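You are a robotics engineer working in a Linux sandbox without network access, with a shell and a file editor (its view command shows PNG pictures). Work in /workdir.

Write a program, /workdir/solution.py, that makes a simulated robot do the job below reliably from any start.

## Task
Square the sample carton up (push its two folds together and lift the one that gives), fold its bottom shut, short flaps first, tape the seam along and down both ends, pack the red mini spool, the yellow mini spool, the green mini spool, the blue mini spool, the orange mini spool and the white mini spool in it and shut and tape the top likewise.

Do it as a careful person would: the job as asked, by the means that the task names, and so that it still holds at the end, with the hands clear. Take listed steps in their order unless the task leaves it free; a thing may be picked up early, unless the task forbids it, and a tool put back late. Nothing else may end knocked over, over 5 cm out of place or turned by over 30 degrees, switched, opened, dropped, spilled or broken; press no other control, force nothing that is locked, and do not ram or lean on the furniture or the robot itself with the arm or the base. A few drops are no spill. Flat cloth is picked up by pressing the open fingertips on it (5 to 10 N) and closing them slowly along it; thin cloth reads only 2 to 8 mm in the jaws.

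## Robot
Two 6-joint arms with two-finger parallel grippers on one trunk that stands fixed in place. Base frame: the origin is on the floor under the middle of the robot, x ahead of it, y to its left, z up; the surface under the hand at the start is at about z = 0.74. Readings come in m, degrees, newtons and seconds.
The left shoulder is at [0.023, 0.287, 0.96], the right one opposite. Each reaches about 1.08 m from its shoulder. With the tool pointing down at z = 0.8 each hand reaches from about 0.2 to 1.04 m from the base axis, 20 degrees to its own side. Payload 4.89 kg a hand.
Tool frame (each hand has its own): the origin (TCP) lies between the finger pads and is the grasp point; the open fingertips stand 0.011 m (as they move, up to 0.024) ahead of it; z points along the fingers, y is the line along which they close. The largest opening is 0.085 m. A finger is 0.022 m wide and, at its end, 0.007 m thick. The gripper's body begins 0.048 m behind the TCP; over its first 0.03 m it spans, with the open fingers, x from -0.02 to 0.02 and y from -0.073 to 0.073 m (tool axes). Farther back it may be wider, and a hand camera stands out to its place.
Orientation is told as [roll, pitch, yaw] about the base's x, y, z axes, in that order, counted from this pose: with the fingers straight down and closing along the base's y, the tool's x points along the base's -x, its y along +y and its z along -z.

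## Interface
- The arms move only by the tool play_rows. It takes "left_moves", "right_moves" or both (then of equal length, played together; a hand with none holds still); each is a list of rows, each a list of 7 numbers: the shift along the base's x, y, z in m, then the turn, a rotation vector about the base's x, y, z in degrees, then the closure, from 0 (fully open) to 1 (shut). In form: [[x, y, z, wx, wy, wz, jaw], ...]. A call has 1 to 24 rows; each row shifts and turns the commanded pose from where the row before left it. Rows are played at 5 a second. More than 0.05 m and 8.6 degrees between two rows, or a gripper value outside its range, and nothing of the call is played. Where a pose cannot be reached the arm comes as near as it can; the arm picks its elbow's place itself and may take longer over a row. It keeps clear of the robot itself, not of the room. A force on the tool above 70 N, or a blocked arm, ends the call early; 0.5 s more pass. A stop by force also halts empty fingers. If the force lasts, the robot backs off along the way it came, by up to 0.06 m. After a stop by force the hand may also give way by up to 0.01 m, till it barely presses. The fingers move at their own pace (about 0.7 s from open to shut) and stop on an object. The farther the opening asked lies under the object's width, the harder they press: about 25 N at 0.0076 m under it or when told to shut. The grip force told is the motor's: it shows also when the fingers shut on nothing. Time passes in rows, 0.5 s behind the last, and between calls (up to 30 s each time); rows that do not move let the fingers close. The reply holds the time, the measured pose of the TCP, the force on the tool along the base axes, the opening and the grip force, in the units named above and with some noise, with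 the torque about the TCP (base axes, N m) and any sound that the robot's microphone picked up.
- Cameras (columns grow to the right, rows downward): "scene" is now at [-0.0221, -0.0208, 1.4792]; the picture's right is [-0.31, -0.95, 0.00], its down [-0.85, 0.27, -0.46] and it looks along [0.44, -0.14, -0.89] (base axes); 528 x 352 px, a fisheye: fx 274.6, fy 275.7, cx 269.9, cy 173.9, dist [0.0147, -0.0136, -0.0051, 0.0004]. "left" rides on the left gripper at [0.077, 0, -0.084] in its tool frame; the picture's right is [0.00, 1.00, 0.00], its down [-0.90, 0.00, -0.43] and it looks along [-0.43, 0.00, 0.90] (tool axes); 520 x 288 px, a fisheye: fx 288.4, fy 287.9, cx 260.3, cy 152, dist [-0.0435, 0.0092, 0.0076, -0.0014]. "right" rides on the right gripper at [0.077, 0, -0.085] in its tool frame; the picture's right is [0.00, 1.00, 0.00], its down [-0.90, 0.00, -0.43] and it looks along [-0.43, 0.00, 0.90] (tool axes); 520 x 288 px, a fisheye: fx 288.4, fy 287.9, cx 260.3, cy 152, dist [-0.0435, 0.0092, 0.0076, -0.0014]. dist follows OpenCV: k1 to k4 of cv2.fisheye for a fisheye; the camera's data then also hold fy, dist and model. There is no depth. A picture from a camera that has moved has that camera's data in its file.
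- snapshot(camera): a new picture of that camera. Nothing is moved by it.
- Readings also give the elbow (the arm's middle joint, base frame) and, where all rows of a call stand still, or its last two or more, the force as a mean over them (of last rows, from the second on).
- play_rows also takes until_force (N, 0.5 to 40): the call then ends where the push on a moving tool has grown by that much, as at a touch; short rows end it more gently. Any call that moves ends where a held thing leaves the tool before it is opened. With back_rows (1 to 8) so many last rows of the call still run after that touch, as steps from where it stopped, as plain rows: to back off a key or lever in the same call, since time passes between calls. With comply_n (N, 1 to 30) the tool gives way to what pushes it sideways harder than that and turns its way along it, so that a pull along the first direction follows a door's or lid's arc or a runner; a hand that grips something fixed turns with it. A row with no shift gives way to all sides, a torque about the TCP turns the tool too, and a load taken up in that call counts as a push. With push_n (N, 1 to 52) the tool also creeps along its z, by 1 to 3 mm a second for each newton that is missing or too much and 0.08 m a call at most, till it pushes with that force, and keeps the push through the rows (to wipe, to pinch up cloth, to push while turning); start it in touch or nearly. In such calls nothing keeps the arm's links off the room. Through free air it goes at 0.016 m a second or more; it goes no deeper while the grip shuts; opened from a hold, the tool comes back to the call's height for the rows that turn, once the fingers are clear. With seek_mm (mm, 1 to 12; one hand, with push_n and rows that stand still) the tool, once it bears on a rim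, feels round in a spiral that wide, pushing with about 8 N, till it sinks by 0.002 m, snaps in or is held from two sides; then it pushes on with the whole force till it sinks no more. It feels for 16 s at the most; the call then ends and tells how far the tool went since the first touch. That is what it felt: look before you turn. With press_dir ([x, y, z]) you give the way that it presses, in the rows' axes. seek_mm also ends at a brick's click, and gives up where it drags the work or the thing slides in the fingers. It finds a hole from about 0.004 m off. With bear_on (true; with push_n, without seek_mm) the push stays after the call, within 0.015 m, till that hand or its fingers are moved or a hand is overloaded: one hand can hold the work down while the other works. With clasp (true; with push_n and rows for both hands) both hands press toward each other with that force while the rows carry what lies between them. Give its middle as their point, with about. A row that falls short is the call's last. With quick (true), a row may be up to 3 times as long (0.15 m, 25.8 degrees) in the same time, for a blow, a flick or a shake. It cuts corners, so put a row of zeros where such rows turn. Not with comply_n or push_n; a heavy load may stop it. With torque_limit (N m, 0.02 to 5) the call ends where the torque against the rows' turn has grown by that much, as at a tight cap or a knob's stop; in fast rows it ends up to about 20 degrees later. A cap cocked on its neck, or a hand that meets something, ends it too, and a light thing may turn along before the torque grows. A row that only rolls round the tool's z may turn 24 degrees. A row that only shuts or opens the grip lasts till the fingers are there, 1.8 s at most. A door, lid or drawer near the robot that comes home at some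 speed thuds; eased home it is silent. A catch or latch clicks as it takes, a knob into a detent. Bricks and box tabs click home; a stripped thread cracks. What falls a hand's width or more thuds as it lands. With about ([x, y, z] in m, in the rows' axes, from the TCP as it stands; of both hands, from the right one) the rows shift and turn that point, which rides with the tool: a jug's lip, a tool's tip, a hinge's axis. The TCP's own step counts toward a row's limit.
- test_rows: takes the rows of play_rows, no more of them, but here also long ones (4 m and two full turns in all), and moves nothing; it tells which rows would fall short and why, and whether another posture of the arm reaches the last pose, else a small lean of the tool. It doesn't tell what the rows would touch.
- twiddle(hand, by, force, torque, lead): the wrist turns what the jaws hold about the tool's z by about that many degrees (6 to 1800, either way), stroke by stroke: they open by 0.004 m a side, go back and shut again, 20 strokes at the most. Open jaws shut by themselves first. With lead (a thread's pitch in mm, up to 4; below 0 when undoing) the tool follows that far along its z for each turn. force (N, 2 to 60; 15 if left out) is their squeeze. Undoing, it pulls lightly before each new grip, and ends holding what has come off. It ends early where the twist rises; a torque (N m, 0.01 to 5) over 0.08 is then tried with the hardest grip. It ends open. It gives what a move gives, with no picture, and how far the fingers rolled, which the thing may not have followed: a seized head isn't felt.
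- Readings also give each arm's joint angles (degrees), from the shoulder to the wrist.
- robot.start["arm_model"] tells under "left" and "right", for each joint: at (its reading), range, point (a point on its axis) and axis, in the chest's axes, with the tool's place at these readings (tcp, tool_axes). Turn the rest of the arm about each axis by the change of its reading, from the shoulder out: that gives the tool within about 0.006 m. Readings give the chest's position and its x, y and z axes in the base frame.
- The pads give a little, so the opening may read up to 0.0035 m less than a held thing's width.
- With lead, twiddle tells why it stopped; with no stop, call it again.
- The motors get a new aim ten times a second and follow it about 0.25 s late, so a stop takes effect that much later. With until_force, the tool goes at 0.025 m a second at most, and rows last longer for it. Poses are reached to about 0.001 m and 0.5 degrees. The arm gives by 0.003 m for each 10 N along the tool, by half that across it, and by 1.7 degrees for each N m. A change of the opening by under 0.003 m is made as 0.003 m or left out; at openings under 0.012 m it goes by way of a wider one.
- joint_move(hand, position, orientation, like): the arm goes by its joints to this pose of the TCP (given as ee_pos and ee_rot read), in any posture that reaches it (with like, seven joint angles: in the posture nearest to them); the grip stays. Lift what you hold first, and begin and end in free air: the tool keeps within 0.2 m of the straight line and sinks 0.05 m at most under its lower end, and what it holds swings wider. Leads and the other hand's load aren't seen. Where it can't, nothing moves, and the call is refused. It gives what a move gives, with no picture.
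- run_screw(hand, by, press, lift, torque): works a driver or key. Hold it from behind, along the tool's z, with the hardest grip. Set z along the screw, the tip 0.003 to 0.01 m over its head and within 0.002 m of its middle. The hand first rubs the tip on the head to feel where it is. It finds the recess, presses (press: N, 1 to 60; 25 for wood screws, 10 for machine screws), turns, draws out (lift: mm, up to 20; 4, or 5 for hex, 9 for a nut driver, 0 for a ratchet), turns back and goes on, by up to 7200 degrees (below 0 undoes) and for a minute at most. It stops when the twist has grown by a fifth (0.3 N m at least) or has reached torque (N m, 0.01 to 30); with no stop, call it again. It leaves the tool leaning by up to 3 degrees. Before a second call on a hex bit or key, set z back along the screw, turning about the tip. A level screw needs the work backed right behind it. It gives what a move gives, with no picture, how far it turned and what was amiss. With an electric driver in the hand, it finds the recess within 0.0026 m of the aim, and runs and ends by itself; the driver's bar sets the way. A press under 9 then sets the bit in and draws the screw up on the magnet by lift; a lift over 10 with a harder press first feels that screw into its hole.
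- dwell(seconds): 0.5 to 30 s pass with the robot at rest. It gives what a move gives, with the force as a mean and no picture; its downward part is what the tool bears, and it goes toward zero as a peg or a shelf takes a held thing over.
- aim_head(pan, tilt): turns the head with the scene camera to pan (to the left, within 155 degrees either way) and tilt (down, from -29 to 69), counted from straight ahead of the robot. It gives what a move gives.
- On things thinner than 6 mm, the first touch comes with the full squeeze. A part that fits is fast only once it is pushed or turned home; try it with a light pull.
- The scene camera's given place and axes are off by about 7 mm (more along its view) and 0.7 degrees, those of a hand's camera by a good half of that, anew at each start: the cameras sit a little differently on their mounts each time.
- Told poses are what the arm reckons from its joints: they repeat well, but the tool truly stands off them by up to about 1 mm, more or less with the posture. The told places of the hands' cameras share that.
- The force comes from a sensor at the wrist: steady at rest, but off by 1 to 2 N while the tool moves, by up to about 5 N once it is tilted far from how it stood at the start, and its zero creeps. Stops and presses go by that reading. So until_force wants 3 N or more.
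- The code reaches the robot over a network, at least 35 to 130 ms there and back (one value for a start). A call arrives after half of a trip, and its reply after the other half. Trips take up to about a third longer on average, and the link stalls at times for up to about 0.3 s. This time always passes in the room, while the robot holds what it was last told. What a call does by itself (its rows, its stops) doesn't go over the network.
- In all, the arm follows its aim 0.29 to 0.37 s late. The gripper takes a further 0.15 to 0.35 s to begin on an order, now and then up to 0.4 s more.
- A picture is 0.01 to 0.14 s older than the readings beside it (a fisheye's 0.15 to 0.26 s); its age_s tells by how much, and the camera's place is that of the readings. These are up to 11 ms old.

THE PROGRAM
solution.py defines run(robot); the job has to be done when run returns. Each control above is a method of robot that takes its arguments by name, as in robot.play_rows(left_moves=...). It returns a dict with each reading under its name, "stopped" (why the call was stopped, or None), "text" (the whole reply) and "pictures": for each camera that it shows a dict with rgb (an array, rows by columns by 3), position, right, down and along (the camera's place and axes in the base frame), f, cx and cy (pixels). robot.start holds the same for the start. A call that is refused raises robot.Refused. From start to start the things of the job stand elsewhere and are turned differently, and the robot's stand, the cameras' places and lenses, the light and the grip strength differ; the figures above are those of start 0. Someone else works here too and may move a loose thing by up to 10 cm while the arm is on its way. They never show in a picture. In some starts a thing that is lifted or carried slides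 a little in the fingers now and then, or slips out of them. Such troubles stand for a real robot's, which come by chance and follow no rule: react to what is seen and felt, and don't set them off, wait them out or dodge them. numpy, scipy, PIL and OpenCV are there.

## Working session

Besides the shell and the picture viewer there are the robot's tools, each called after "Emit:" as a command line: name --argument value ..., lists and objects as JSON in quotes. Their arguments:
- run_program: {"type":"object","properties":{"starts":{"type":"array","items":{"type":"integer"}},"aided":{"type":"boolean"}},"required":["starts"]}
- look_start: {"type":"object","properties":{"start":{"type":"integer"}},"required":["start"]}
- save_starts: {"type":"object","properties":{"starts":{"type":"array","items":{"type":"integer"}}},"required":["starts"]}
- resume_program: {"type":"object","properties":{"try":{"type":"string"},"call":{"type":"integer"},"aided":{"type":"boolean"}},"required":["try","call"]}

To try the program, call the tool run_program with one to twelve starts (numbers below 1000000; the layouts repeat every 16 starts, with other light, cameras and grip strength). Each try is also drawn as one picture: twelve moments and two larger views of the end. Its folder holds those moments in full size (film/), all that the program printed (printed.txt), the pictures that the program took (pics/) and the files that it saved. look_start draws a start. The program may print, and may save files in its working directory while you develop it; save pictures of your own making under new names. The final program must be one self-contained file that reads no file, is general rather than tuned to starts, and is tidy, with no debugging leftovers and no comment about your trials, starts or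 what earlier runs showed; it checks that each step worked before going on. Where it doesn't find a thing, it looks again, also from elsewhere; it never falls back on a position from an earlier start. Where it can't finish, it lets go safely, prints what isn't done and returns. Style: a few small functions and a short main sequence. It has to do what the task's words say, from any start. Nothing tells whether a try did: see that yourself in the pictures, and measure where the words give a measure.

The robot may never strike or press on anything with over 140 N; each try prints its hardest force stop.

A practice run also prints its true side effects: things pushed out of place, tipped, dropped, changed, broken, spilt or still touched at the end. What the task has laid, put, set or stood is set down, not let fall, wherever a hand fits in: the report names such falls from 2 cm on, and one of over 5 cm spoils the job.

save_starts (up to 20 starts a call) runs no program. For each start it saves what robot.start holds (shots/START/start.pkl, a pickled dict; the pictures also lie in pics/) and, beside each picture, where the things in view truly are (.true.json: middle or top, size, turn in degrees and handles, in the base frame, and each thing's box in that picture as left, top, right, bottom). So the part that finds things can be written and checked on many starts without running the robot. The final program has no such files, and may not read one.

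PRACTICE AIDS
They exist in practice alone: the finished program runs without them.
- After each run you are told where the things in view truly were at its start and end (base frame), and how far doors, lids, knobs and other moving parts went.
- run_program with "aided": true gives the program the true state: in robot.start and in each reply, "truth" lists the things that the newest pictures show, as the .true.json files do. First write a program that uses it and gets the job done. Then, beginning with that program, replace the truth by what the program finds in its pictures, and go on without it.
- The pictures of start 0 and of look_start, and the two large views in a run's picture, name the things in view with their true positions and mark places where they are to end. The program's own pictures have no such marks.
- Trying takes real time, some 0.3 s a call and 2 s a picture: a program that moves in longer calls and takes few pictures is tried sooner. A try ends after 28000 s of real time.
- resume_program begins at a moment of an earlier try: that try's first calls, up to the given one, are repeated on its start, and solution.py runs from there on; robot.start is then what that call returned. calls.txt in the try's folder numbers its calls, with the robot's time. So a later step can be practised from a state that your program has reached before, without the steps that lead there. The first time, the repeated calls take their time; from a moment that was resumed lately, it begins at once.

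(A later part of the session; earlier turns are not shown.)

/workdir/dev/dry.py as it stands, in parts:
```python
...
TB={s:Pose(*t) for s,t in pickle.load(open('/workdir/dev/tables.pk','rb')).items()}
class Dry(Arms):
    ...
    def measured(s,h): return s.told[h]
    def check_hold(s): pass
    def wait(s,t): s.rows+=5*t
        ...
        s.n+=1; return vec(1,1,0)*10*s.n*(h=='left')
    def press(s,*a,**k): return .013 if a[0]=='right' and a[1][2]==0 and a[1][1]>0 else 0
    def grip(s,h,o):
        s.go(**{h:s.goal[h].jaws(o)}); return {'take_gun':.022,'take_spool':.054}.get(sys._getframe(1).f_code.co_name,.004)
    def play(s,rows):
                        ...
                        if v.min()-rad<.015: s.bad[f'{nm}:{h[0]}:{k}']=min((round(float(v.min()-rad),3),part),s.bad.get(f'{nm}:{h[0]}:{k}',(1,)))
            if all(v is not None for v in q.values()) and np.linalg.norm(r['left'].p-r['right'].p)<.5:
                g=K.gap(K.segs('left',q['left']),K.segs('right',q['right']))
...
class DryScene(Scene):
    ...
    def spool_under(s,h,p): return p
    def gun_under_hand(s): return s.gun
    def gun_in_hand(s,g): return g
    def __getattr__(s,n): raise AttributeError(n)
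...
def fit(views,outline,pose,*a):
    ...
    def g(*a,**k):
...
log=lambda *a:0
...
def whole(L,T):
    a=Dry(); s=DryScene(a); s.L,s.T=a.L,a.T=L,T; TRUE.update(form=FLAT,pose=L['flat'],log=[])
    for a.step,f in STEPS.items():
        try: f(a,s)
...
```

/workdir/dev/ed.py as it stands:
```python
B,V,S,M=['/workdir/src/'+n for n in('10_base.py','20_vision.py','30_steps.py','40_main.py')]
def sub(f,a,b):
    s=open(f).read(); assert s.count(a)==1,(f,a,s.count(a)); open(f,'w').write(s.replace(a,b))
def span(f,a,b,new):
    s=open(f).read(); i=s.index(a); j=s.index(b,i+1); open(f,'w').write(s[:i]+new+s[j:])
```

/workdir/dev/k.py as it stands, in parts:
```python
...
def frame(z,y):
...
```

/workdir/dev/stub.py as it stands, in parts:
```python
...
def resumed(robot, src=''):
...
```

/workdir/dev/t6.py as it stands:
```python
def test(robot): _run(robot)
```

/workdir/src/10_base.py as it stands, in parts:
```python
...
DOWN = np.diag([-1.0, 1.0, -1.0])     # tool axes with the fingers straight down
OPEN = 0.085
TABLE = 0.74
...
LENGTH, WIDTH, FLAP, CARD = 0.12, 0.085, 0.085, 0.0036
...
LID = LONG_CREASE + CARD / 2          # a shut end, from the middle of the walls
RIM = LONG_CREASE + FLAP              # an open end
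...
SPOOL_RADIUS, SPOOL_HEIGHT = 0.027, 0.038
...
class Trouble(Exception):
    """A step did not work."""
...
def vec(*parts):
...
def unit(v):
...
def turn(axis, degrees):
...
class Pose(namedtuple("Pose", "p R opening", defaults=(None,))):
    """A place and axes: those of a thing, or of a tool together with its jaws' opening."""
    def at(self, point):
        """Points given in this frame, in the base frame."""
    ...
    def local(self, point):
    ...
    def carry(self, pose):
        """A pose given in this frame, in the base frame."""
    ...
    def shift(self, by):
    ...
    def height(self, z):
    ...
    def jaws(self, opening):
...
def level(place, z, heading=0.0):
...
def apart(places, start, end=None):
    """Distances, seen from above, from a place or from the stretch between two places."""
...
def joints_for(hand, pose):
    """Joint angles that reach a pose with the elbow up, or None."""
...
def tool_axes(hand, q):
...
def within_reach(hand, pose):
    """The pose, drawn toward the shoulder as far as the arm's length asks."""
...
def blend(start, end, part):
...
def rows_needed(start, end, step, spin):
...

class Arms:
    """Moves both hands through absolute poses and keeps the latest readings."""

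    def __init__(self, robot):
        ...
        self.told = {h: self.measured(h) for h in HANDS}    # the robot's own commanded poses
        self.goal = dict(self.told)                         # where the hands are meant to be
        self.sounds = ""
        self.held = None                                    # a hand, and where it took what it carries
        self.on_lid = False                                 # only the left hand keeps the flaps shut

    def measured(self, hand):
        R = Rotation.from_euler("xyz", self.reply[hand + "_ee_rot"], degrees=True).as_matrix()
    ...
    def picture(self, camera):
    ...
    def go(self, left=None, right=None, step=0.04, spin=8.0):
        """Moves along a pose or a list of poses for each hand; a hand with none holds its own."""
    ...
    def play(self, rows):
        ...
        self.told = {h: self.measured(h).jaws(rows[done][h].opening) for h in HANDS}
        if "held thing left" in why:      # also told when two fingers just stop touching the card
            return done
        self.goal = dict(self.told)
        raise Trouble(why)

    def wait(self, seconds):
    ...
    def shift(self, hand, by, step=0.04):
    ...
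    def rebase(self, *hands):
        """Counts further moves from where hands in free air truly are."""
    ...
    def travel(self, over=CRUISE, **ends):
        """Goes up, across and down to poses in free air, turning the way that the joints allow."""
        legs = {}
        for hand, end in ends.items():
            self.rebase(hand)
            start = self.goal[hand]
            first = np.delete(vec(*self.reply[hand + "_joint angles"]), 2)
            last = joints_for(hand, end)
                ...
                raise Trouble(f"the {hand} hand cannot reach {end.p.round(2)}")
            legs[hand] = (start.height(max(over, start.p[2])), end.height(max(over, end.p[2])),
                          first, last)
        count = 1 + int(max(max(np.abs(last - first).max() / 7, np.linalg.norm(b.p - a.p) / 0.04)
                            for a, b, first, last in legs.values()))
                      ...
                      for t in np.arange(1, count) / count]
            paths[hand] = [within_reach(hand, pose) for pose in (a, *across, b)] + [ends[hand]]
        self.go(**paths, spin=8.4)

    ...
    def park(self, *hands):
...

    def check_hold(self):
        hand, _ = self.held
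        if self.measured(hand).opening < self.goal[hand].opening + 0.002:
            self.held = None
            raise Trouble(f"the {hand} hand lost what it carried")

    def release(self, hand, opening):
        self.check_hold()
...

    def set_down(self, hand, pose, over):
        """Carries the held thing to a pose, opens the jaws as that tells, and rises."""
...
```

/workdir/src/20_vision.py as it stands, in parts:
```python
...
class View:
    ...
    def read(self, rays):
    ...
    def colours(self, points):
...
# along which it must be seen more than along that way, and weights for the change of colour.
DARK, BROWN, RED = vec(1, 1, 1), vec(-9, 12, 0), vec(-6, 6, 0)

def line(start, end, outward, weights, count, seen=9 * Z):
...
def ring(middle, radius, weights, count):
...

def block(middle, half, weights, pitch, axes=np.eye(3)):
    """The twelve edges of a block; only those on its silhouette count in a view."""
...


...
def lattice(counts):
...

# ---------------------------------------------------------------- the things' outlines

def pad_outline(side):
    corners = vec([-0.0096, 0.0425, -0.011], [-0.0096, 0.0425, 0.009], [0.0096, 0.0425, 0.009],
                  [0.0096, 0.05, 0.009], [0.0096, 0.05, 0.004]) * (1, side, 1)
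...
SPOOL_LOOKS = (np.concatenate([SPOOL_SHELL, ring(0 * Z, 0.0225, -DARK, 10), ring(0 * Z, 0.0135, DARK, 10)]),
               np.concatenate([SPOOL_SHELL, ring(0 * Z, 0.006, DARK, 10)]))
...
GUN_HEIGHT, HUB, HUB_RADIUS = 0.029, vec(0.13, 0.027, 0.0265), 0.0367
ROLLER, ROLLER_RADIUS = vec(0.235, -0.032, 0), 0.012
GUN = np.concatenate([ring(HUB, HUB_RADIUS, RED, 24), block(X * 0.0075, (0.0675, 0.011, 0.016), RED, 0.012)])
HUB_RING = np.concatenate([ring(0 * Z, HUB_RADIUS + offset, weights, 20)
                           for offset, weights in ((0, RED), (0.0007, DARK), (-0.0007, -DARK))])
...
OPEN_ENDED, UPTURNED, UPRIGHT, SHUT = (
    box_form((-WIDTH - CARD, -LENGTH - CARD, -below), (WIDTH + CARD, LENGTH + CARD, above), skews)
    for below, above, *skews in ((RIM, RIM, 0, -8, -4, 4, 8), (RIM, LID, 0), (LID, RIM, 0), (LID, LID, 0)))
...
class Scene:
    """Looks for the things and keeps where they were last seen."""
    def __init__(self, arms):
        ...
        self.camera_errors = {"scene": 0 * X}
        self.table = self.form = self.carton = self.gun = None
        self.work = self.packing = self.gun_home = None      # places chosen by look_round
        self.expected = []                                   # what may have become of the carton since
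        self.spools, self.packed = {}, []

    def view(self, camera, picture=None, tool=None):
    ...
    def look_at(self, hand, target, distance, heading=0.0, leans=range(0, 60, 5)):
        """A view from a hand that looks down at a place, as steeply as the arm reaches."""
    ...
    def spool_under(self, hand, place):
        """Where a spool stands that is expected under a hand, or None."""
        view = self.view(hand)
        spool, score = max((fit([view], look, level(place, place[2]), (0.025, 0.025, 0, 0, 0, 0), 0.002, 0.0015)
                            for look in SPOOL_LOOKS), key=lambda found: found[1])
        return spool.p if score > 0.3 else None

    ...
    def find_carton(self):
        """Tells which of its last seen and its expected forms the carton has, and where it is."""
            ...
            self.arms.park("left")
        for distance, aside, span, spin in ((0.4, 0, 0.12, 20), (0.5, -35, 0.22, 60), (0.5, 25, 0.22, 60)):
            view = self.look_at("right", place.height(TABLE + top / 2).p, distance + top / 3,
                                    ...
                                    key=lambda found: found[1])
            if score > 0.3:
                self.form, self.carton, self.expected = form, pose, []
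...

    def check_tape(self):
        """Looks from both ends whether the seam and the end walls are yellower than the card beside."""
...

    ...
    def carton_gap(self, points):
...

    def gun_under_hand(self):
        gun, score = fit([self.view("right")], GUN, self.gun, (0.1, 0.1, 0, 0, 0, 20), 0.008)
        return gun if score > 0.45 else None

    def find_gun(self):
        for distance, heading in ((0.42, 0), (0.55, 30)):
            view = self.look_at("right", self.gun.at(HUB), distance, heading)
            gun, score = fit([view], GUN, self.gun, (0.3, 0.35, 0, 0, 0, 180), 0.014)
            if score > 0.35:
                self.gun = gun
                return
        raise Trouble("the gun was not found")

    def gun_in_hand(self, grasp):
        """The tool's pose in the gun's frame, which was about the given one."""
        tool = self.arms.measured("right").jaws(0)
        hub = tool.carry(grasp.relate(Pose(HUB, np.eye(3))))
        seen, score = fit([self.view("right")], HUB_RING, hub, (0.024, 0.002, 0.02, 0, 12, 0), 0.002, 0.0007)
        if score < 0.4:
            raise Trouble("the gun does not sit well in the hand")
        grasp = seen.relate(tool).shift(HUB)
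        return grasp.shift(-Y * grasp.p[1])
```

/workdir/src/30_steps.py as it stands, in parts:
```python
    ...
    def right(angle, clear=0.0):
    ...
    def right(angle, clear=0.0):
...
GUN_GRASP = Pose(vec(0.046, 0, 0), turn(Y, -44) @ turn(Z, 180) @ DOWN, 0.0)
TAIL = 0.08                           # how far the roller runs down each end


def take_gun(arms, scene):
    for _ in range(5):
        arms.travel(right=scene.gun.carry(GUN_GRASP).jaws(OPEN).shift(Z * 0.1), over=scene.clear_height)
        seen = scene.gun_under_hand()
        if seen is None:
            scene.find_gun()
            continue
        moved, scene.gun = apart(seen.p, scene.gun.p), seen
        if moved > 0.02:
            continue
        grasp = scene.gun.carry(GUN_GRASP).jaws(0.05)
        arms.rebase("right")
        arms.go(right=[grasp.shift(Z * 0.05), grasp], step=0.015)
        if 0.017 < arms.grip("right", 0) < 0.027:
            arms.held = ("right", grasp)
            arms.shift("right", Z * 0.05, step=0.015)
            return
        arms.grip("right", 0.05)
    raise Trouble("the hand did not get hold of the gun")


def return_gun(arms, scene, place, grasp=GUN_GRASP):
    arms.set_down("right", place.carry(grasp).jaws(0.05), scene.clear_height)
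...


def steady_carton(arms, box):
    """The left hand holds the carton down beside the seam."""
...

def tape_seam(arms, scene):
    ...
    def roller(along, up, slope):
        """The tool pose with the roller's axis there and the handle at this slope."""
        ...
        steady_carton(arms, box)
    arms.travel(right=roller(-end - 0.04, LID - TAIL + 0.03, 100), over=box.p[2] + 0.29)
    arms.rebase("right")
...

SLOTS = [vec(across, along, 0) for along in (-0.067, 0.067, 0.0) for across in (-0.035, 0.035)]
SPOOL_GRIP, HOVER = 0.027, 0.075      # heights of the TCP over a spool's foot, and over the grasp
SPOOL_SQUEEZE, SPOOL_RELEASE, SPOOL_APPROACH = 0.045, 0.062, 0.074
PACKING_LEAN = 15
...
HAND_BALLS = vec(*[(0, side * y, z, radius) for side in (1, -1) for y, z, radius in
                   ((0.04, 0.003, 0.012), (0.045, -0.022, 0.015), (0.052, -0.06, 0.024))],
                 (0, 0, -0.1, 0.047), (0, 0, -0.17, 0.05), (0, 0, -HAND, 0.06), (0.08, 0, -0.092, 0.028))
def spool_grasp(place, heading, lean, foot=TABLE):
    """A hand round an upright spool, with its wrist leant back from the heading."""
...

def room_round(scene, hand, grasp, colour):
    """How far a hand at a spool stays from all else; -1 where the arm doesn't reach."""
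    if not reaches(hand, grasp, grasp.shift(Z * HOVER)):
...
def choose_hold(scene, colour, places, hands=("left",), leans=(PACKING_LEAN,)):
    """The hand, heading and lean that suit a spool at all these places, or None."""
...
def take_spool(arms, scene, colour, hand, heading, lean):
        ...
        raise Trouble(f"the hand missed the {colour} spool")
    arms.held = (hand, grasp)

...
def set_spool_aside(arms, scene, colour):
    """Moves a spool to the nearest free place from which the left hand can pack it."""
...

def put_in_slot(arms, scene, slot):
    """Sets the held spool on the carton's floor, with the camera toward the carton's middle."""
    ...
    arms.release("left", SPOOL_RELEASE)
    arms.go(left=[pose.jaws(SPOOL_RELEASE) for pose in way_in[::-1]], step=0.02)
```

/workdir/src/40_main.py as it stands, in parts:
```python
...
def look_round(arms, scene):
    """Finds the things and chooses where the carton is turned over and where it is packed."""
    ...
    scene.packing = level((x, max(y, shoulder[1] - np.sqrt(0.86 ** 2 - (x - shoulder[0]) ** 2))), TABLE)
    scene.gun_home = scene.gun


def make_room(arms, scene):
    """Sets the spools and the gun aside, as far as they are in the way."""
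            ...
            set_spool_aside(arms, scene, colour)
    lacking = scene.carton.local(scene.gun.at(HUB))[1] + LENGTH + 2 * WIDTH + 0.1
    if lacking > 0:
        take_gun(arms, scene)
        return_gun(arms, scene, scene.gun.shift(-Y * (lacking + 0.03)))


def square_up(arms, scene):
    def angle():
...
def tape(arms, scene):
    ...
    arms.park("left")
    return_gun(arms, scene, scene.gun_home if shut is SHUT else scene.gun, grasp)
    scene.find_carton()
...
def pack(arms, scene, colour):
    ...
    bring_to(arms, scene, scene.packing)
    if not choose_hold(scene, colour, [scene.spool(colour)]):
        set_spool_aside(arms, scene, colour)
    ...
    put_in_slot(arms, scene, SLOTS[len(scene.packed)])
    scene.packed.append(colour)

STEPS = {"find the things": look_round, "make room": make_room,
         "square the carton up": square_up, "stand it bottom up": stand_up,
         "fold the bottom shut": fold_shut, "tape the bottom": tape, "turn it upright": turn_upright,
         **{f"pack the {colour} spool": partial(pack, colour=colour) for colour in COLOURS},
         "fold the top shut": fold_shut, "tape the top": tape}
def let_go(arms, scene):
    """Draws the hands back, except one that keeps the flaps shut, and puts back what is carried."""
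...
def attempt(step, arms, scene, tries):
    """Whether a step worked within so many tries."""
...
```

View /workdir/pics/v.png

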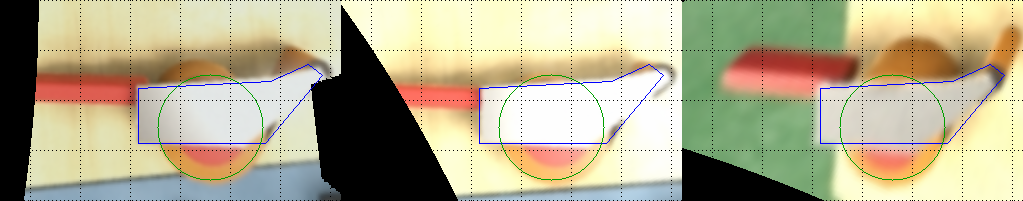

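```bash
cd /workdir && python3 - <<'E'
exec(open('/workdir/dev/ed.py').read())
sub(B,'''class Arms:
''','''# What a hand carries: the tool's pose where it took it, and its corners in the tool's frame.
Load = namedtuple("Load", "hand taken_at corners", defaults=([0 * Z],))


class Arms:
''')
sub(B,"self.held = None                                    # a hand, and where it took what it carries","self.held = None                                    # a Load")
sub(B,'''        if "held thing left" in why:      # also told when two fingers just stop touching the card
            return done
        self.goal = dict(self.told)
        raise Trouble(why)
''','''        self.goal = dict(self.told)
        if "held thing left" not in why:
            raise Trouble(why)
        self.check_hold()                 # that is also told when two fingers just stop touching the card
        return done
''')
sub(B,'''        legs = {}
        for hand, end in ends.items():''','''        def raised(hand, pose):
            corners = self.held.corners if self.held and self.held.hand == hand else [0 * Z]
            return pose.shift(Z * max(0, over - pose.at(corners)[:, 2].min()))

        legs = {}
        for hand, end in ends.items():''')
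sub(B,'''            start = self.goal[hand]
''','')
sub(B,'''            legs[hand] = (start.height(max(over, start.p[2])), end.height(max(over, end.p[2])),
                          first, last)
''','''            legs[hand] = raised(hand, self.goal[hand]), raised(hand, end), first, last
''')
sub(B,"[within_reach(hand, pose) for pose in (a, *across, b)]","[within_reach(hand, raised(hand, pose)) for pose in (a, *across, b)]")
span(B,"    def check_hold","    def release",'''    def check_hold(self):
        hand = self.held and self.held.hand
        if hand and self.measured(hand).opening < self.goal[hand].opening + 0.002:
            self.held = None
            raise Trouble(f"the {hand} hand lost what it carried")

''')
sub(V,'''def block(middle''','''def polygon(corners, weights, pitch):
    """The edges of a level face whose corners run anticlockwise."""
    return np.concatenate([line(a, b, unit(np.cross(b - a, Z)), weights, round(np.linalg.norm(b - a) / pitch))
                           for a, b in zip(corners, np.roll(corners, -1, axis=0))])


def block(middle''')
sub(V,'''HUB_RING =''','''GUN_PLATE = vec(*[(x, y, 0.03) for x, y in ((0.06, -0.048), (0.187, -0.048), (0.246, 0.023),
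                                            (0.232, 0.035), (0.19, 0.015), (0.06, 0.009))])
GUN_OVERTURNED = np.concatenate([ring(vec(0.13, -0.029, 0.021), 0.053, -PALE, 24)[14:23],
                                 block(Z * -0.003, (0.058, 0.011, 0.016), RED, 0.014),
                                 polygon(GUN_PLATE, PALE, 0.016)])
HUB_RING =''')
sub(V,"DARK, BROWN, RED = vec(1, 1, 1), vec(-9, 12, 0), vec(-6, 6, 0)","DARK, BROWN, RED, PALE = vec(1, 1, 1), vec(-9, 12, 0), vec(-6, 6, 0), vec(6, 0, -6)")
sub(V,'''

# ---------------------------------------------------------------- the things' outlines
''','''

def best_fit(view, guesses, spans, step, reach=0.002):
    """The pose, score and name of the best of several guesses, each a name, an outline and a pose."""
    return max(((*fit([view], outline, pose, spans, step, reach), name) for name, outline, pose in guesses),
               key=lambda found: found[1])


# ---------------------------------------------------------------- the things' outlines
''')
span(V,"        view = self.view(hand)\n        spool, score","        return spool.p if",'''        guesses = [(None, look, level(place, place[2])) for look in SPOOL_LOOKS]
        spool, score, _ = best_fit(self.view(hand), guesses, (0.025, 0.025, 0, 0, 0, 0), 0.002, 0.0015)
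''')
span(V,"        for distance, aside, span, spin in","            if score > 0.3:",'''        guesses = [(form, outline, pose) for form, pose in guesses for outline in form.outlines]
        for distance, aside, span, spin in ((0.4, 0, 0.12, 20), (0.5, -35, 0.22, 60), (0.5, 25, 0.22, 60)):
            self.carton_view = self.look_at("right", place.height(TABLE + top / 2).p, distance + top / 3,
                                            heading + aside, range(lean, 60, 5))
            pose, score, form = best_fit(self.carton_view, guesses, (span, span, 0, 0, 0, spin), 0.014)
''')
sub(V,'''    def check_tape''','''    def new_in_carton(self):
        """The cells of the open carton's floor that a spool has come to cover since the last call."""
        cells = lattice((25, 36, 0)) * 0.003
        now = self.carton_view.colours(self.carton.at(cells + Z * (0.03 - LID))).reshape(73, 51, 3)
        before, self.floor = now if self.floor is None else self.floor, now
        now = now - np.nanmedian(now - before, axis=(0, 1))
        change = np.maximum(now - cv2.dilate(before, None), cv2.erode(before, None) - now).max(axis=-1)
        cells = cells[change.ravel() > 0.15]
        log('    new cells', len(cells))
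        return cells if len(cells) > 200 else None

    def check_tape''')
sub(V,'''        self.table = self.form = self.carton = self.gun = None
        self.work = self.packing = self.gun_home = None      # places chosen by look_round
        self.expected = []                                   # what may have become of the carton since
        self.spools, self.packed = {}, []
''','''        self.table = self.form = self.carton = self.carton_view = self.floor = self.gun = None
        self.work = self.packing = self.gun_home = self.gun_rest = None     # chosen by look_round
        self.expected = []                # what may have become of the carton since it was seen
        self.spools, self.packed = {}, []
        self.slots = [vec(across, along, 0) for along in (-0.067, 0.067, 0.0) for across in (-0.035, 0.035)]
''')
span(V,"    def find_gun","    def gun_in_hand",'''    def find_gun(self):
        """Searches the table for the gun, from afar and then closely; tells whether it is overturned."""
        for spot, heading in (((0.2, -0.9), 0), ((0.45, -0.8), 0), ((0.35, -0.5), 60)):
            place = level(self.table.at((*spot, 0)), TABLE + GUN_HEIGHT)
            for distance, spans, least in ((0.55, (0.28, 0.4), 0.24), (0.42, (0.18, 0.18), 0.33)):
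                view = self.look_at("right", place.p, distance, heading)
                gun, score, overturned = best_fit(view, [(False, GUN, place), (True, GUN_OVERTURNED, place)],
                                                  (*spans, 0, 0, 0, 180), 0.014)
                place = place._replace(p=gun.at(X * 0.06))
                if score < least:
                    break
            else:
                self.gun = gun
                return overturned
        raise Trouble("the gun was not found")

''')
span(S,"TAIL = 0.08","def steady_carton",'''GUN_CORNERS = vec(*[(x, y, z) for z in (-0.028, 0.028) for x, y in
                    ((-0.06, 0), (0.11, 0.08), (0.175, 0.065), (0.247, -0.025), (0.24, -0.044))])
HANDLE_END, GUN_LENGTH = X * -0.035, 0.282      # a grasp there leaves the gun free to swivel
TAIL = 0.08                           # how far the roller runs down each end


def grip_handle(arms, grasp):
    arms.rebase("right")
    arms.go(right=[grasp.shift(Z * 0.05), grasp], step=0.015)
    if not 0.017 < arms.grip("right", 0) < 0.027:
        raise Trouble("the hand missed the gun's handle")


def fetch_gun_back(arms, scene, overturned):
    """Lifts the stray gun by the handle's end till it hangs, and lays it down right at its place of rest."""
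    def hand(gun, side, lean):
        return gun.carry(Pose(HANDLE_END, turn(Y, -lean) @ turn(Z, side) @ DOWN, 0.0))

    for lean, side in ((0, 0), (0, 180), (25, 180), (-25, 0), (25, 0), (45, 180), (-45, 0)):
        grasp = hand(scene.gun, side, lean).jaws(0.07)
        if room_round(scene, "right", grasp) > 0:
            break
    else:
        raise Trouble("the gun lies out of reach")
    arms.travel(right=grasp.shift(Z * HOVER))
    grip_handle(arms, grasp)
    hanging = TABLE + GUN_LENGTH + 0.012
    arms.go(right=[within_reach("right", hand(scene.gun, side, lean * (1 - t)).shift(Z * GUN_LENGTH * t))
                   for t in np.linspace(0.1, 1, 10)], step=0.02)
    side += 180 * overturned
    nose = scene.gun_rest.shift(scene.gun_rest.R[:, 0] * 0.1)
    upright = within_reach("right", hand(nose, side, 0).height(hanging))
    beside = apart(scene.carton.p, grasp.p, upright.p) > 0.25
    arms.travel(right=upright, over=hanging if beside else scene.clear_height + GUN_LENGTH - 0.04)
    arms.go(right=hand(nose, side, 55)._replace(p=upright.p), spin=5)
    arms.press("right", -Z, 3, 0.12)
    top, flat = arms.goal["right"], hand(scene.gun_rest, side, 28).shift(scene.gun_rest.R[:, 0] * -0.06)
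    arms.go(right=[blend(top, flat, t).height(flat.p[2] + (top.p - flat.p)[2] * np.sqrt(1 - t ** 1.5))
                   for t in np.sin(np.linspace(0.1, np.pi / 2, 15))], step=0.012)
    arms.grip("right", 0.05)
    arms.shift("right", Z * 0.07)


def take_gun(arms, scene):
    for _ in range(5):
        arms.travel(right=scene.gun.carry(GUN_GRASP).jaws(OPEN).shift(Z * 0.1), over=scene.clear_height)
        expected, scene.gun = scene.gun, scene.gun_under_hand()
        if scene.gun and apart(scene.gun.p, expected.p) < 0.02:
            grasp = scene.gun.carry(GUN_GRASP).jaws(0.05)
            grip_handle(arms, grasp)
            arms.held = Load("right", grasp, GUN_GRASP.local(GUN_CORNERS))
            arms.shift("right", Z * 0.05, step=0.015)
            return
    raise Trouble("the hand did not get hold of the gun")


def return_gun(arms, scene, place, grasp=GUN_GRASP):
    arms.set_down("right", place.carry(grasp).jaws(0.05), scene.clear_height - 0.02)
    scene.gun = place


''')
span(S,"def take_gun","def return_gun",'''def take_gun(arms, scene):
    gun = scene.gun
    for _ in range(6):
        arms.travel(right=gun.carry(GUN_GRASP).jaws(OPEN).shift(Z * 0.1), over=scene.clear_height)
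        expected, gun = gun, scene.gun_under_hand(gun)
        if gun is None:
            gun, overturned = scene.find_gun()
            if overturned or rows_needed(gun, scene.gun_rest, 0.15, 25) > 1:
                fetch_gun_back(arms, scene, gun, overturned)
                gun = scene.gun_rest
        elif apart(gun.p, expected.p) < 0.02:
            scene.gun, grasp = gun, gun.carry(GUN_GRASP).jaws(0.05)
            grip_handle(arms, grasp)
            arms.held = Load("right", grasp, GUN_GRASP.local(GUN_CORNERS))
            arms.shift("right", Z * 0.05, step=0.015)
            return
    raise Trouble("the hand did not get hold of the gun")


''')
sub(S,"def fetch_gun_back(arms, scene, overturned):","def fetch_gun_back(arms, scene, stray, overturned):")
sub(S,"hand(scene.gun, side, lean).jaws","hand(stray, side, lean).jaws")
sub(S,"hand(scene.gun, side, lean * (1 - t))","hand(stray, side, lean * (1 - t))")
sub(V,'''    def gun_under_hand(self):
        gun, score = fit([self.view("right")], GUN, self.gun,''','''    def gun_under_hand(self, expected):
        gun, score = fit([self.view("right")], GUN, expected,''')
sub(V,'''                self.gun = gun
                return overturned''','''                return gun, overturned''')
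sub(V,"from afar and then closely; tells whether it is overturned.","from afar and then closely; also tells if it is overturned.")
sub(S,"over=box.p[2] + 0.29)","over=TABLE + 0.04)")
sub(S,"SLOTS = [vec(across, along, 0) for along in (-0.067, 0.067, 0.0) for across in (-0.035, 0.035)]\n","")
sub(S,"def room_round(scene, hand, grasp, colour):\n    \"\"\"How far a hand at a spool stays from all else;","def room_round(scene, hand, grasp, colour=None):\n    \"\"\"How far a hand stays from all but what it takes;")
sub(S,"arms.held = (hand, grasp)","arms.held = Load(hand, grasp)")
span(S,"def put_in_slot","    arms.go(left=[pose.jaws(SPOOL_RELEASE)",'''def put_in_slot(arms, scene):
    """Sets the held spool down in the lowest slot, with the camera toward the carton's middle."""
    box, slot = scene.carton, min(scene.slots, key=lambda slot: slot[2])
    heading = box.heading + np.degrees(np.arctan2(0.9 * np.sign(slot[1] or -1), np.sign(slot[0])))
    floor = TABLE + CARD * (2 if slot[1] else 1) + slot[2]
    end = spool_grasp(box.at(slot), heading, PACKING_LEAN, floor).jaws(SPOOL_SQUEEZE)
    entry = end.shift(box.R @ slot * (-0.3, -0.3, 0) + Z * 0.055)
    way_in = [entry.height(scene.clear_height), entry, end.shift(Z * 0.048)]
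    arms.travel(left=way_in[0], over=scene.clear_height)
    arms.rebase("left")
    arms.go(left=way_in, step=0.02)
    arms.go(left=end, step=0.008)
    if slot[2] > SPOOL_HEIGHT:
        arms.press("left", -Z, 4, slot[2] + 0.01)
    arms.release("left", SPOOL_RELEASE)
    slot[2] += SPOOL_HEIGHT
''')
span(M,"    scene.gun_home = scene.gun\n","def make_room",'''    lacking = scene.carton.local(scene.gun.at(HUB))[1] + LENGTH + 2 * WIDTH + 0.1
    scene.gun_home, scene.gun_rest = scene.gun, scene.gun.shift(-Y * (lacking + 0.03) * (lacking > 0))


''')
span(M,"    lacking = scene.carton.local(scene.gun.at(HUB))[1] + LENGTH + 2 * WIDTH + 0.1\n    if","def square_up",'''    if apart(scene.gun.p, scene.gun_rest.p) > 0.02:
        take_gun(arms, scene)
        return_gun(arms, scene, scene.gun_rest)


''')
sub(M,"if shut is SHUT else scene.gun, grasp)","if shut is SHUT else scene.gun_rest, grasp)")
span(M,"    if not choose_hold(scene, colour, [scene.spool(colour)]):","    scene.packed.append",'''    covered = scene.new_in_carton()
    if covered is None:
        if not choose_hold(scene, colour, [scene.spool(colour)]):
            set_spool_aside(arms, scene, colour)
        take_spool(arms, scene, colour, *choose_hold(scene, colour, [scene.spool(colour)]))
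        put_in_slot(arms, scene)
        scene.find_carton()
        if scene.new_in_carton() is None:
            raise Trouble(f"the {colour} spool is not in the carton")
    else:                                 # it has slipped from the fingers into the carton
        for slot in scene.slots:
            if np.sum(apart(covered, slot) < 0.034) > 25:
                slot[2] += 2 * SPOOL_RADIUS
''')
D='/workdir/dev/dry.py'
sub(D,"def gun_under_hand(s): return s.gun","def gun_under_hand(s,g): return g\n    def new_in_carton(s):\n        s.looks+=1; return None if s.looks%2 else 1\n    def check_tape(s):\n        try: Scene.check_tape(s)\n        except Trouble as e:\n            if 'cover' not in str(e): raise")
sub(D,"            if all(v is not None for v in q.values())",'''            if s.held and len(s.held.corners)>1 and nm.endswith('.tr'):
                P=r['right'].at(s.held.corners); g={'gun-box':s.scene.carton_gap(P),'hand-box':s.scene.carton_gap(r['right'].at(HAND_BALLS[:,:3]))-HAND_BALLS[:,3]}
                if s.L['leaflet']:
                    l=level(s.L['leaflet']['centre'],TABLE,s.L['leaflet']['yaw']).local(P); g['gun-leaflet']=np.max([np.abs(l[:,0])-.21,l[:,2]-.265,(np.abs(l[:,1])-.096+l[:,2]*.36)*.94],0)
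                for k,v in g.items():
                    if v.min()<.025: s.bad[f'{nm}:{k}']=min(round(float(v.min()),3),s.bad.get(f'{nm}:{k}',1))
            if all(v is not None for v in q.values())''')
sub(D,"s=DryScene(a);","s=a.scene=DryScene(a);")
sub(D,"return .013 if","return .015 if")
E
python3 dev/dry.py | sed -E 's/ (G|[mp][lr]-?[0-9]+(\/-?[0-9]+)?)//g' | cut -c1-260
```

```text
0 76 {'make room': "the hand missed the gun's handle"} 
1 37 {'make room': "the hand missed the gun's handle"} 
2 35 {'make room': "the hand missed the gun's handle"} 
3 202 {'tape the bottom': "the hand missed the gun's handle"} 
4 191 {'tape the bottom': "the hand missed the gun's handle"} 
5 34 {'make room': "the hand missed the gun's handle"} 
6 204 {'tom up/quarter_turn.tr:l:trolley': (0.014, 'w1'), 'tape the bottom': "the hand missed the gun's handle"} 
7 218 {'tape the bottom': "the hand missed the gun's handle"} 
8 176  {'tape the bottom': "the hand missed the gun's handle"} 
9 201 {'tape the bottom': "the hand missed the gun's handle"} 
10 200 {'tape the bottom': "the hand missed the gun's handle"} 
11 56 {'make room': "the hand missed the gun's handle"} 
12 44 {'make room': "the hand missed the gun's handle"} 
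13 24 {'make room': "the hand missed the gun's handle"} 
14 202 {'tape the bottom': "the hand missed the gun's handle"} 
15 33 {'make room': "the hand missed the gun's handle"} 
```

```bash
cd /workdir && sed -i "s/{'take_gun':.022/{'grip_handle':.022/" dev/dry.py && python3 dev/dry.py | sed -E 's/ (G|[mp][lr]-?[0-9]+(\/-?[0-9]+)?)//g; s/tape_seam.tr/ts/g; s/set_down.tr/sd/g' | cut -c1-260
cat > /tmp/c8.py <<'E'
exec(open('/workdir/dev/dry.py').read().split("if __name__")[0])
import collections
rng=np.random.default_rng(0); C=collections.Counter()
for n in LAY:
  for k in range(8):
    a=Dry(); s=a.scene=DryScene(a); s.L,s.T=a.L,a.T=LAY[n],TB[n]; a.step='x'; look_round(a,s); s.form=UPTURNED; s.carton=level(s.work.p,TABLE+RIM,55); a.park('left')
    h=rng.uniform(-180,180); c=s.work.at((rng.uniform(0,.25),rng.uniform(-.5,-.25),0)); g=level(c,.769,h); g=g.shift(g.R[:,0]*-.11); ov=k%2
    try: fetch_gun_back(a,s,g,ov)
    except Trouble as e: a.bad[str(e)[:28]]=1
    for b in a.bad or ['ok']: C[b]+=1
print(C)
E
python3 /tmp/c8.py
```

```text
0 816 {'ton up/lead1:l': [30, 85, 14, 130, 94, -69], 'bottom/ts:gun-box': 0.007, 'bottom/steady_carton.tr:gun-box': -0.003, 'he top/ts:gun-box': 0.023, 'he top/steady_carton.tr:gun-box': -0.003} 
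1 753 {'bottom/ts:gun-box': -0.032, 'bottom/steady_carton.tr:gun-box': -0.003, 'he top/ts:gun-box': -0.018, 'he top/steady_carton.tr:gun-box': -0.003} 
2 768 {'tom up/quarter_turn.tr:l:trolley': (0.01, 'w1'), 'bottom/ts:gun-box': -0.025, 'bottom/steady_carton.tr:gun-box': -0.003, 'he top/ts:gun-box': -0.014, 'he top/steady_carton.tr:gun-box': -0.003} 
3 738 {'bottom/ts:gun-box': -0.048, 'bottom/steady_carton.tr:gun-box': -0.003, 'he top/ts:gun-box': -0.038, 'he top/steady_carton.tr:gun-box': -0.003} 
4 729 {'bottom/ts:gun-box': -0.046, 'bottom/steady_carton.tr:gun-box': -0.003, 'he top/ts:gun-box': -0.032, 'he top/steady_carton.tr:gun-box': -0.003} 
5 759 {'bottom/ts:gun-box': -0.035, 'bottom/steady_carton.tr:gun-box': -0.003, 'he top/ts:gun-box': -0.031, 'he top/steady_carton.tr:gun-box': -0.003} 
6 733 {'tom up/quarter_turn.tr:l:trolley': (0.014, 'w1'), 'bottom/ts:gun-box': -0.032, 'bottom/steady_carton.tr:gun-box': -0.003, 'he top/ts:gun-box': -0.029, 'he top/steady_carton.tr:gun-box': -0.003} 
7 767 {'bottom/ts:gun-box': -0.032, 'bottom/steady_carton.tr:gun-box': -0.003, 'he top/ts:gun-box': -0.012, 'he top/steady_carton.tr:gun-box': -0.003} 
8 716 {'bottom/ts:gun-box': -0.029, 'bottom/steady_carton.tr:gun-box': -0.003, 'he top/ts:gun-box': -0.022, 'he top/steady_carton.tr:gun-box': -0.003} 
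9 738 {'bottom/ts:gun-box': -0.021, 'bottom/steady_carton.tr:gun-box': -0.003, 'he top/ts:gun-box': -0.01, 'he top/steady_carton.tr:gun-box': -0.003} 
10 737 {'bottom/ts:gun-box': -0.049, 'bottom/steady_carton.tr:gun-box': -0.003, 'he top/ts:gun-box': -0.038, 'he top/steady_carton.tr:gun-box': -0.003} 
11 786 {'tom up/quarter_turn.tr:l:trolley': (0.011, 'w1'), 'bottom/ts:gun-box': -0.015, 'bottom/steady_carton.tr:gun-box': -0.003, 'he top/ts:gun-box': 0.006, 'he top/steady_carton.tr:gun-box': -0.003} 
12 785 {'tom up/quarter_turn.tr:l:trolley': (0.012, 'w1'), 'bottom/ts:gun-box': -0.029, 'bottom/steady_carton.tr:gun-box': -0.003, 'he top/ts:gun-box': -0.017, 'he top/steady_carton.tr:gun-box': -0.003} 
13 758 {'bottom/ts:gun-box': -0.031, 'bottom/steady_carton.tr:gun-box': -0.003, 'he top/ts:gun-box': -0.017, 'he top/steady_carton.tr:gun-box': -0.003} 
14 747 {'bottom/ts:gun-box': -0.032, 'bottom/steady_carton.tr:gun-box': -0.003, 'he top/ts:gun-box': -0.02, 'he top/steady_carton.tr:gun-box': -0.003} 
15 758 {'tom up/quarter_turn.tr:l:trolley': (0.012, 'w1'), 'bottom/ts:gun-box': -0.016, 'bottom/steady_carton.tr:gun-box': -0.003, 'he top/ts:gun-box': -0.014, 'he top/steady_carton.tr:gun-box': -0.003} 
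Counter({'ok': 104, 'the gun lies out of reach': 24})
```

```bash
cd /workdir && cat > /tmp/c9.py <<'E'
exec(open('/workdir/dev/dry.py').read().split("if __name__")[0])
for n in (16,19,24):
    a=Dry(); s=a.scene=DryScene(a); s.L,s.T=a.L,a.T=LAY[n],TB[n]; look_round(a,s); box=level(s.work.p,TABLE+RIM,55)
    R = turn(X, 100) @ np.column_stack([-Y, Z, -X]); e=box.carry(Pose(vec(0, -.1756, LID-.05) - R @ ROLLER, R).carry(GUN_GRASP)); g=s.gun_rest.carry(GUN_GRASP)
    q0,q1=joints_for('right',g),joints_for('right',e); print(n,box.p,g.p,e.p,q0.round(),q1.round())
    if n==19:
      for t in np.linspace(0,1,6):
        G=tool_axes('right',q0+(q1-q0)*t)@GUN_GRASP.R.T; print(G[:,0].round(2),G[:,2].round(2))
print([round(LAY[n]['gun'].heading) for n in LAY])
E
python3 /tmp/c9.py
```

```text
16 [ 0.7424 -0.24    0.876 ] [ 0.8647 -0.8023  0.769 ] [ 0.9389 -0.3776  1.0594] [-44.  62.  68. 155.  52. 127.] [-18.  47.  49. 104.  44. -65.]
19 [ 0.66   -0.2224  0.876 ] [ 0.6402 -0.6133  0.769 ] [ 0.8565 -0.3601  1.0594] [-46.  41. 125. 190.  52. 127.] [-18.  34.  71. 112.  44. -66.]
[0.96 0.28 0.  ] [-0.  0.  1.]
[ 0.65  0.76 -0.08] [-0.24  0.31  0.92]
[ 0.17  0.94 -0.3 ] [-0.62  0.34  0.71]
[-0.23  0.79 -0.58] [-0.9   0.06  0.43]
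[-0.35  0.43 -0.83] [-0.9  -0.4   0.17]
[-0.14  0.1  -0.98] [-0.57 -0.82  0.  ]
24 [ 0.66  -0.24   0.876] [ 0.6928 -0.659   0.769 ] [ 0.8565 -0.3776  1.0594] [-43.  45. 116. 194.  59. 141.] [-20.  34.  70. 110.  43. -68.]
[18, -4, 10, 16, 5, 12, -4, 5, 5, -16, 5, 17, -4, 7, 5, 24]
```

```bash
cd /workdir && python3 - <<'E'
exec(open('/workdir/dev/ed.py').read())
sub(S,'''    arms.travel(right=roller(-end - 0.04, LID - TAIL + 0.03, 100), over=TABLE + 0.04)
''','''    ready = roller(-end - 0.04, LID - TAIL + 0.03, 100)
    arms.travel(right=ready.shift(vec(-0.05, -0.2, TABLE + LID - box.p[2])), over=TABLE + 0.04)
    arms.go(right=ready)              # the gun was swung round well clear of the carton
''')
sub('/workdir/dev/dry.py',"and nm.endswith('.tr'):","and nm.endswith('.tr') and 'steady' not in nm:")
open('/workdir/dev/t7.py','w').write('''
def test(robot):
    a, s = resumed(robot); rng = np.random.default_rng(int(a.picture('scene')['rgb'].sum()))
    for name in list(STEPS)[:5]:
        if not attempt(STEPS[name], a, s, 3): return
    s.find_carton(); box = s.carton
    R = turn(X, 100) @ np.column_stack([-Y, Z, -X]); ready = box.carry(Pose(vec(0, -.1756, LID - .05) - R @ ROLLER, R).carry(GUN_GRASP))
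    def dropping(a, s):
        take_gun(a, s); n = [int(rng.integers(6, 36))]; log('## drop at', n); pl = Arms.play
        def play(self, rows):
            k = n[0]; n[0] -= len(rows)
            if k >= len(rows): return pl(self, rows)
            a.held = None; pl(self, rows[:k] + [{**r, 'right': r['right'].jaws(.03)} for r in rows[k:k + 2]]); a.goal = dict(a.told); raise StopIteration
        Arms.play = play
        try:
            a.travel(right=ready.shift(vec(-0.05, -0.2, TABLE + LID - box.p[2])), over=TABLE + 0.04); a.go(right=[ready] * 12)
        except StopIteration: let_go(a, s)
        finally: Arms.play = pl
    for k in range(4):
        if not attempt(dropping, a, s, 1): return
    attempt(STEPS['tape the bottom'], a, s, 2)
''')
E
python3 dev/dry.py | sed -E 's/ (G|[mp][lr]-?[0-9]+(\/-?[0-9]+)?)//g; s/tape_seam.tr/ts/g; s/set_down.tr/sd/g' | sed -E "s/'tom up[^)]*\),? ?//" | grep -v '{} $' | cut -c1-200; dev/build t7
```

```text
0 821 {'ton up/lead1:l': [30, 85, 14, 130, 94, -69]} 
3 742 {'bottom/ts:gun-box': 0.022} 
4 734 {'bottom/ts:gun-box': 0.02} 
10 742 {'bottom/ts:gun-box': 0.014, 'he top/ts:gun-box': 0.014} 
```

```bash
cd /workdir && sed -i 's/vec(-0.05, -0.2, TABLE/vec(-0.05, -0.23, TABLE/' src/30_steps.py dev/t7.py && python3 dev/dry.py 0 1 7 10 | cut -c40-200; dev/build t7
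```

```text
G pl0 pl-10 pl0/25 pl0 pl0 pl0 pl0 G {'ton up/lead1:l': [30, 85, 14, 130, 94, -69]} 
0 pl0 G {} 
l-30/25 pl0 pl-10 pl0 G {} 
pl0 G {'bottom/tape_seam.tr:gun-box': 0.023, 'he top/tape_seam.tr:gun-box': 0.023} 
```

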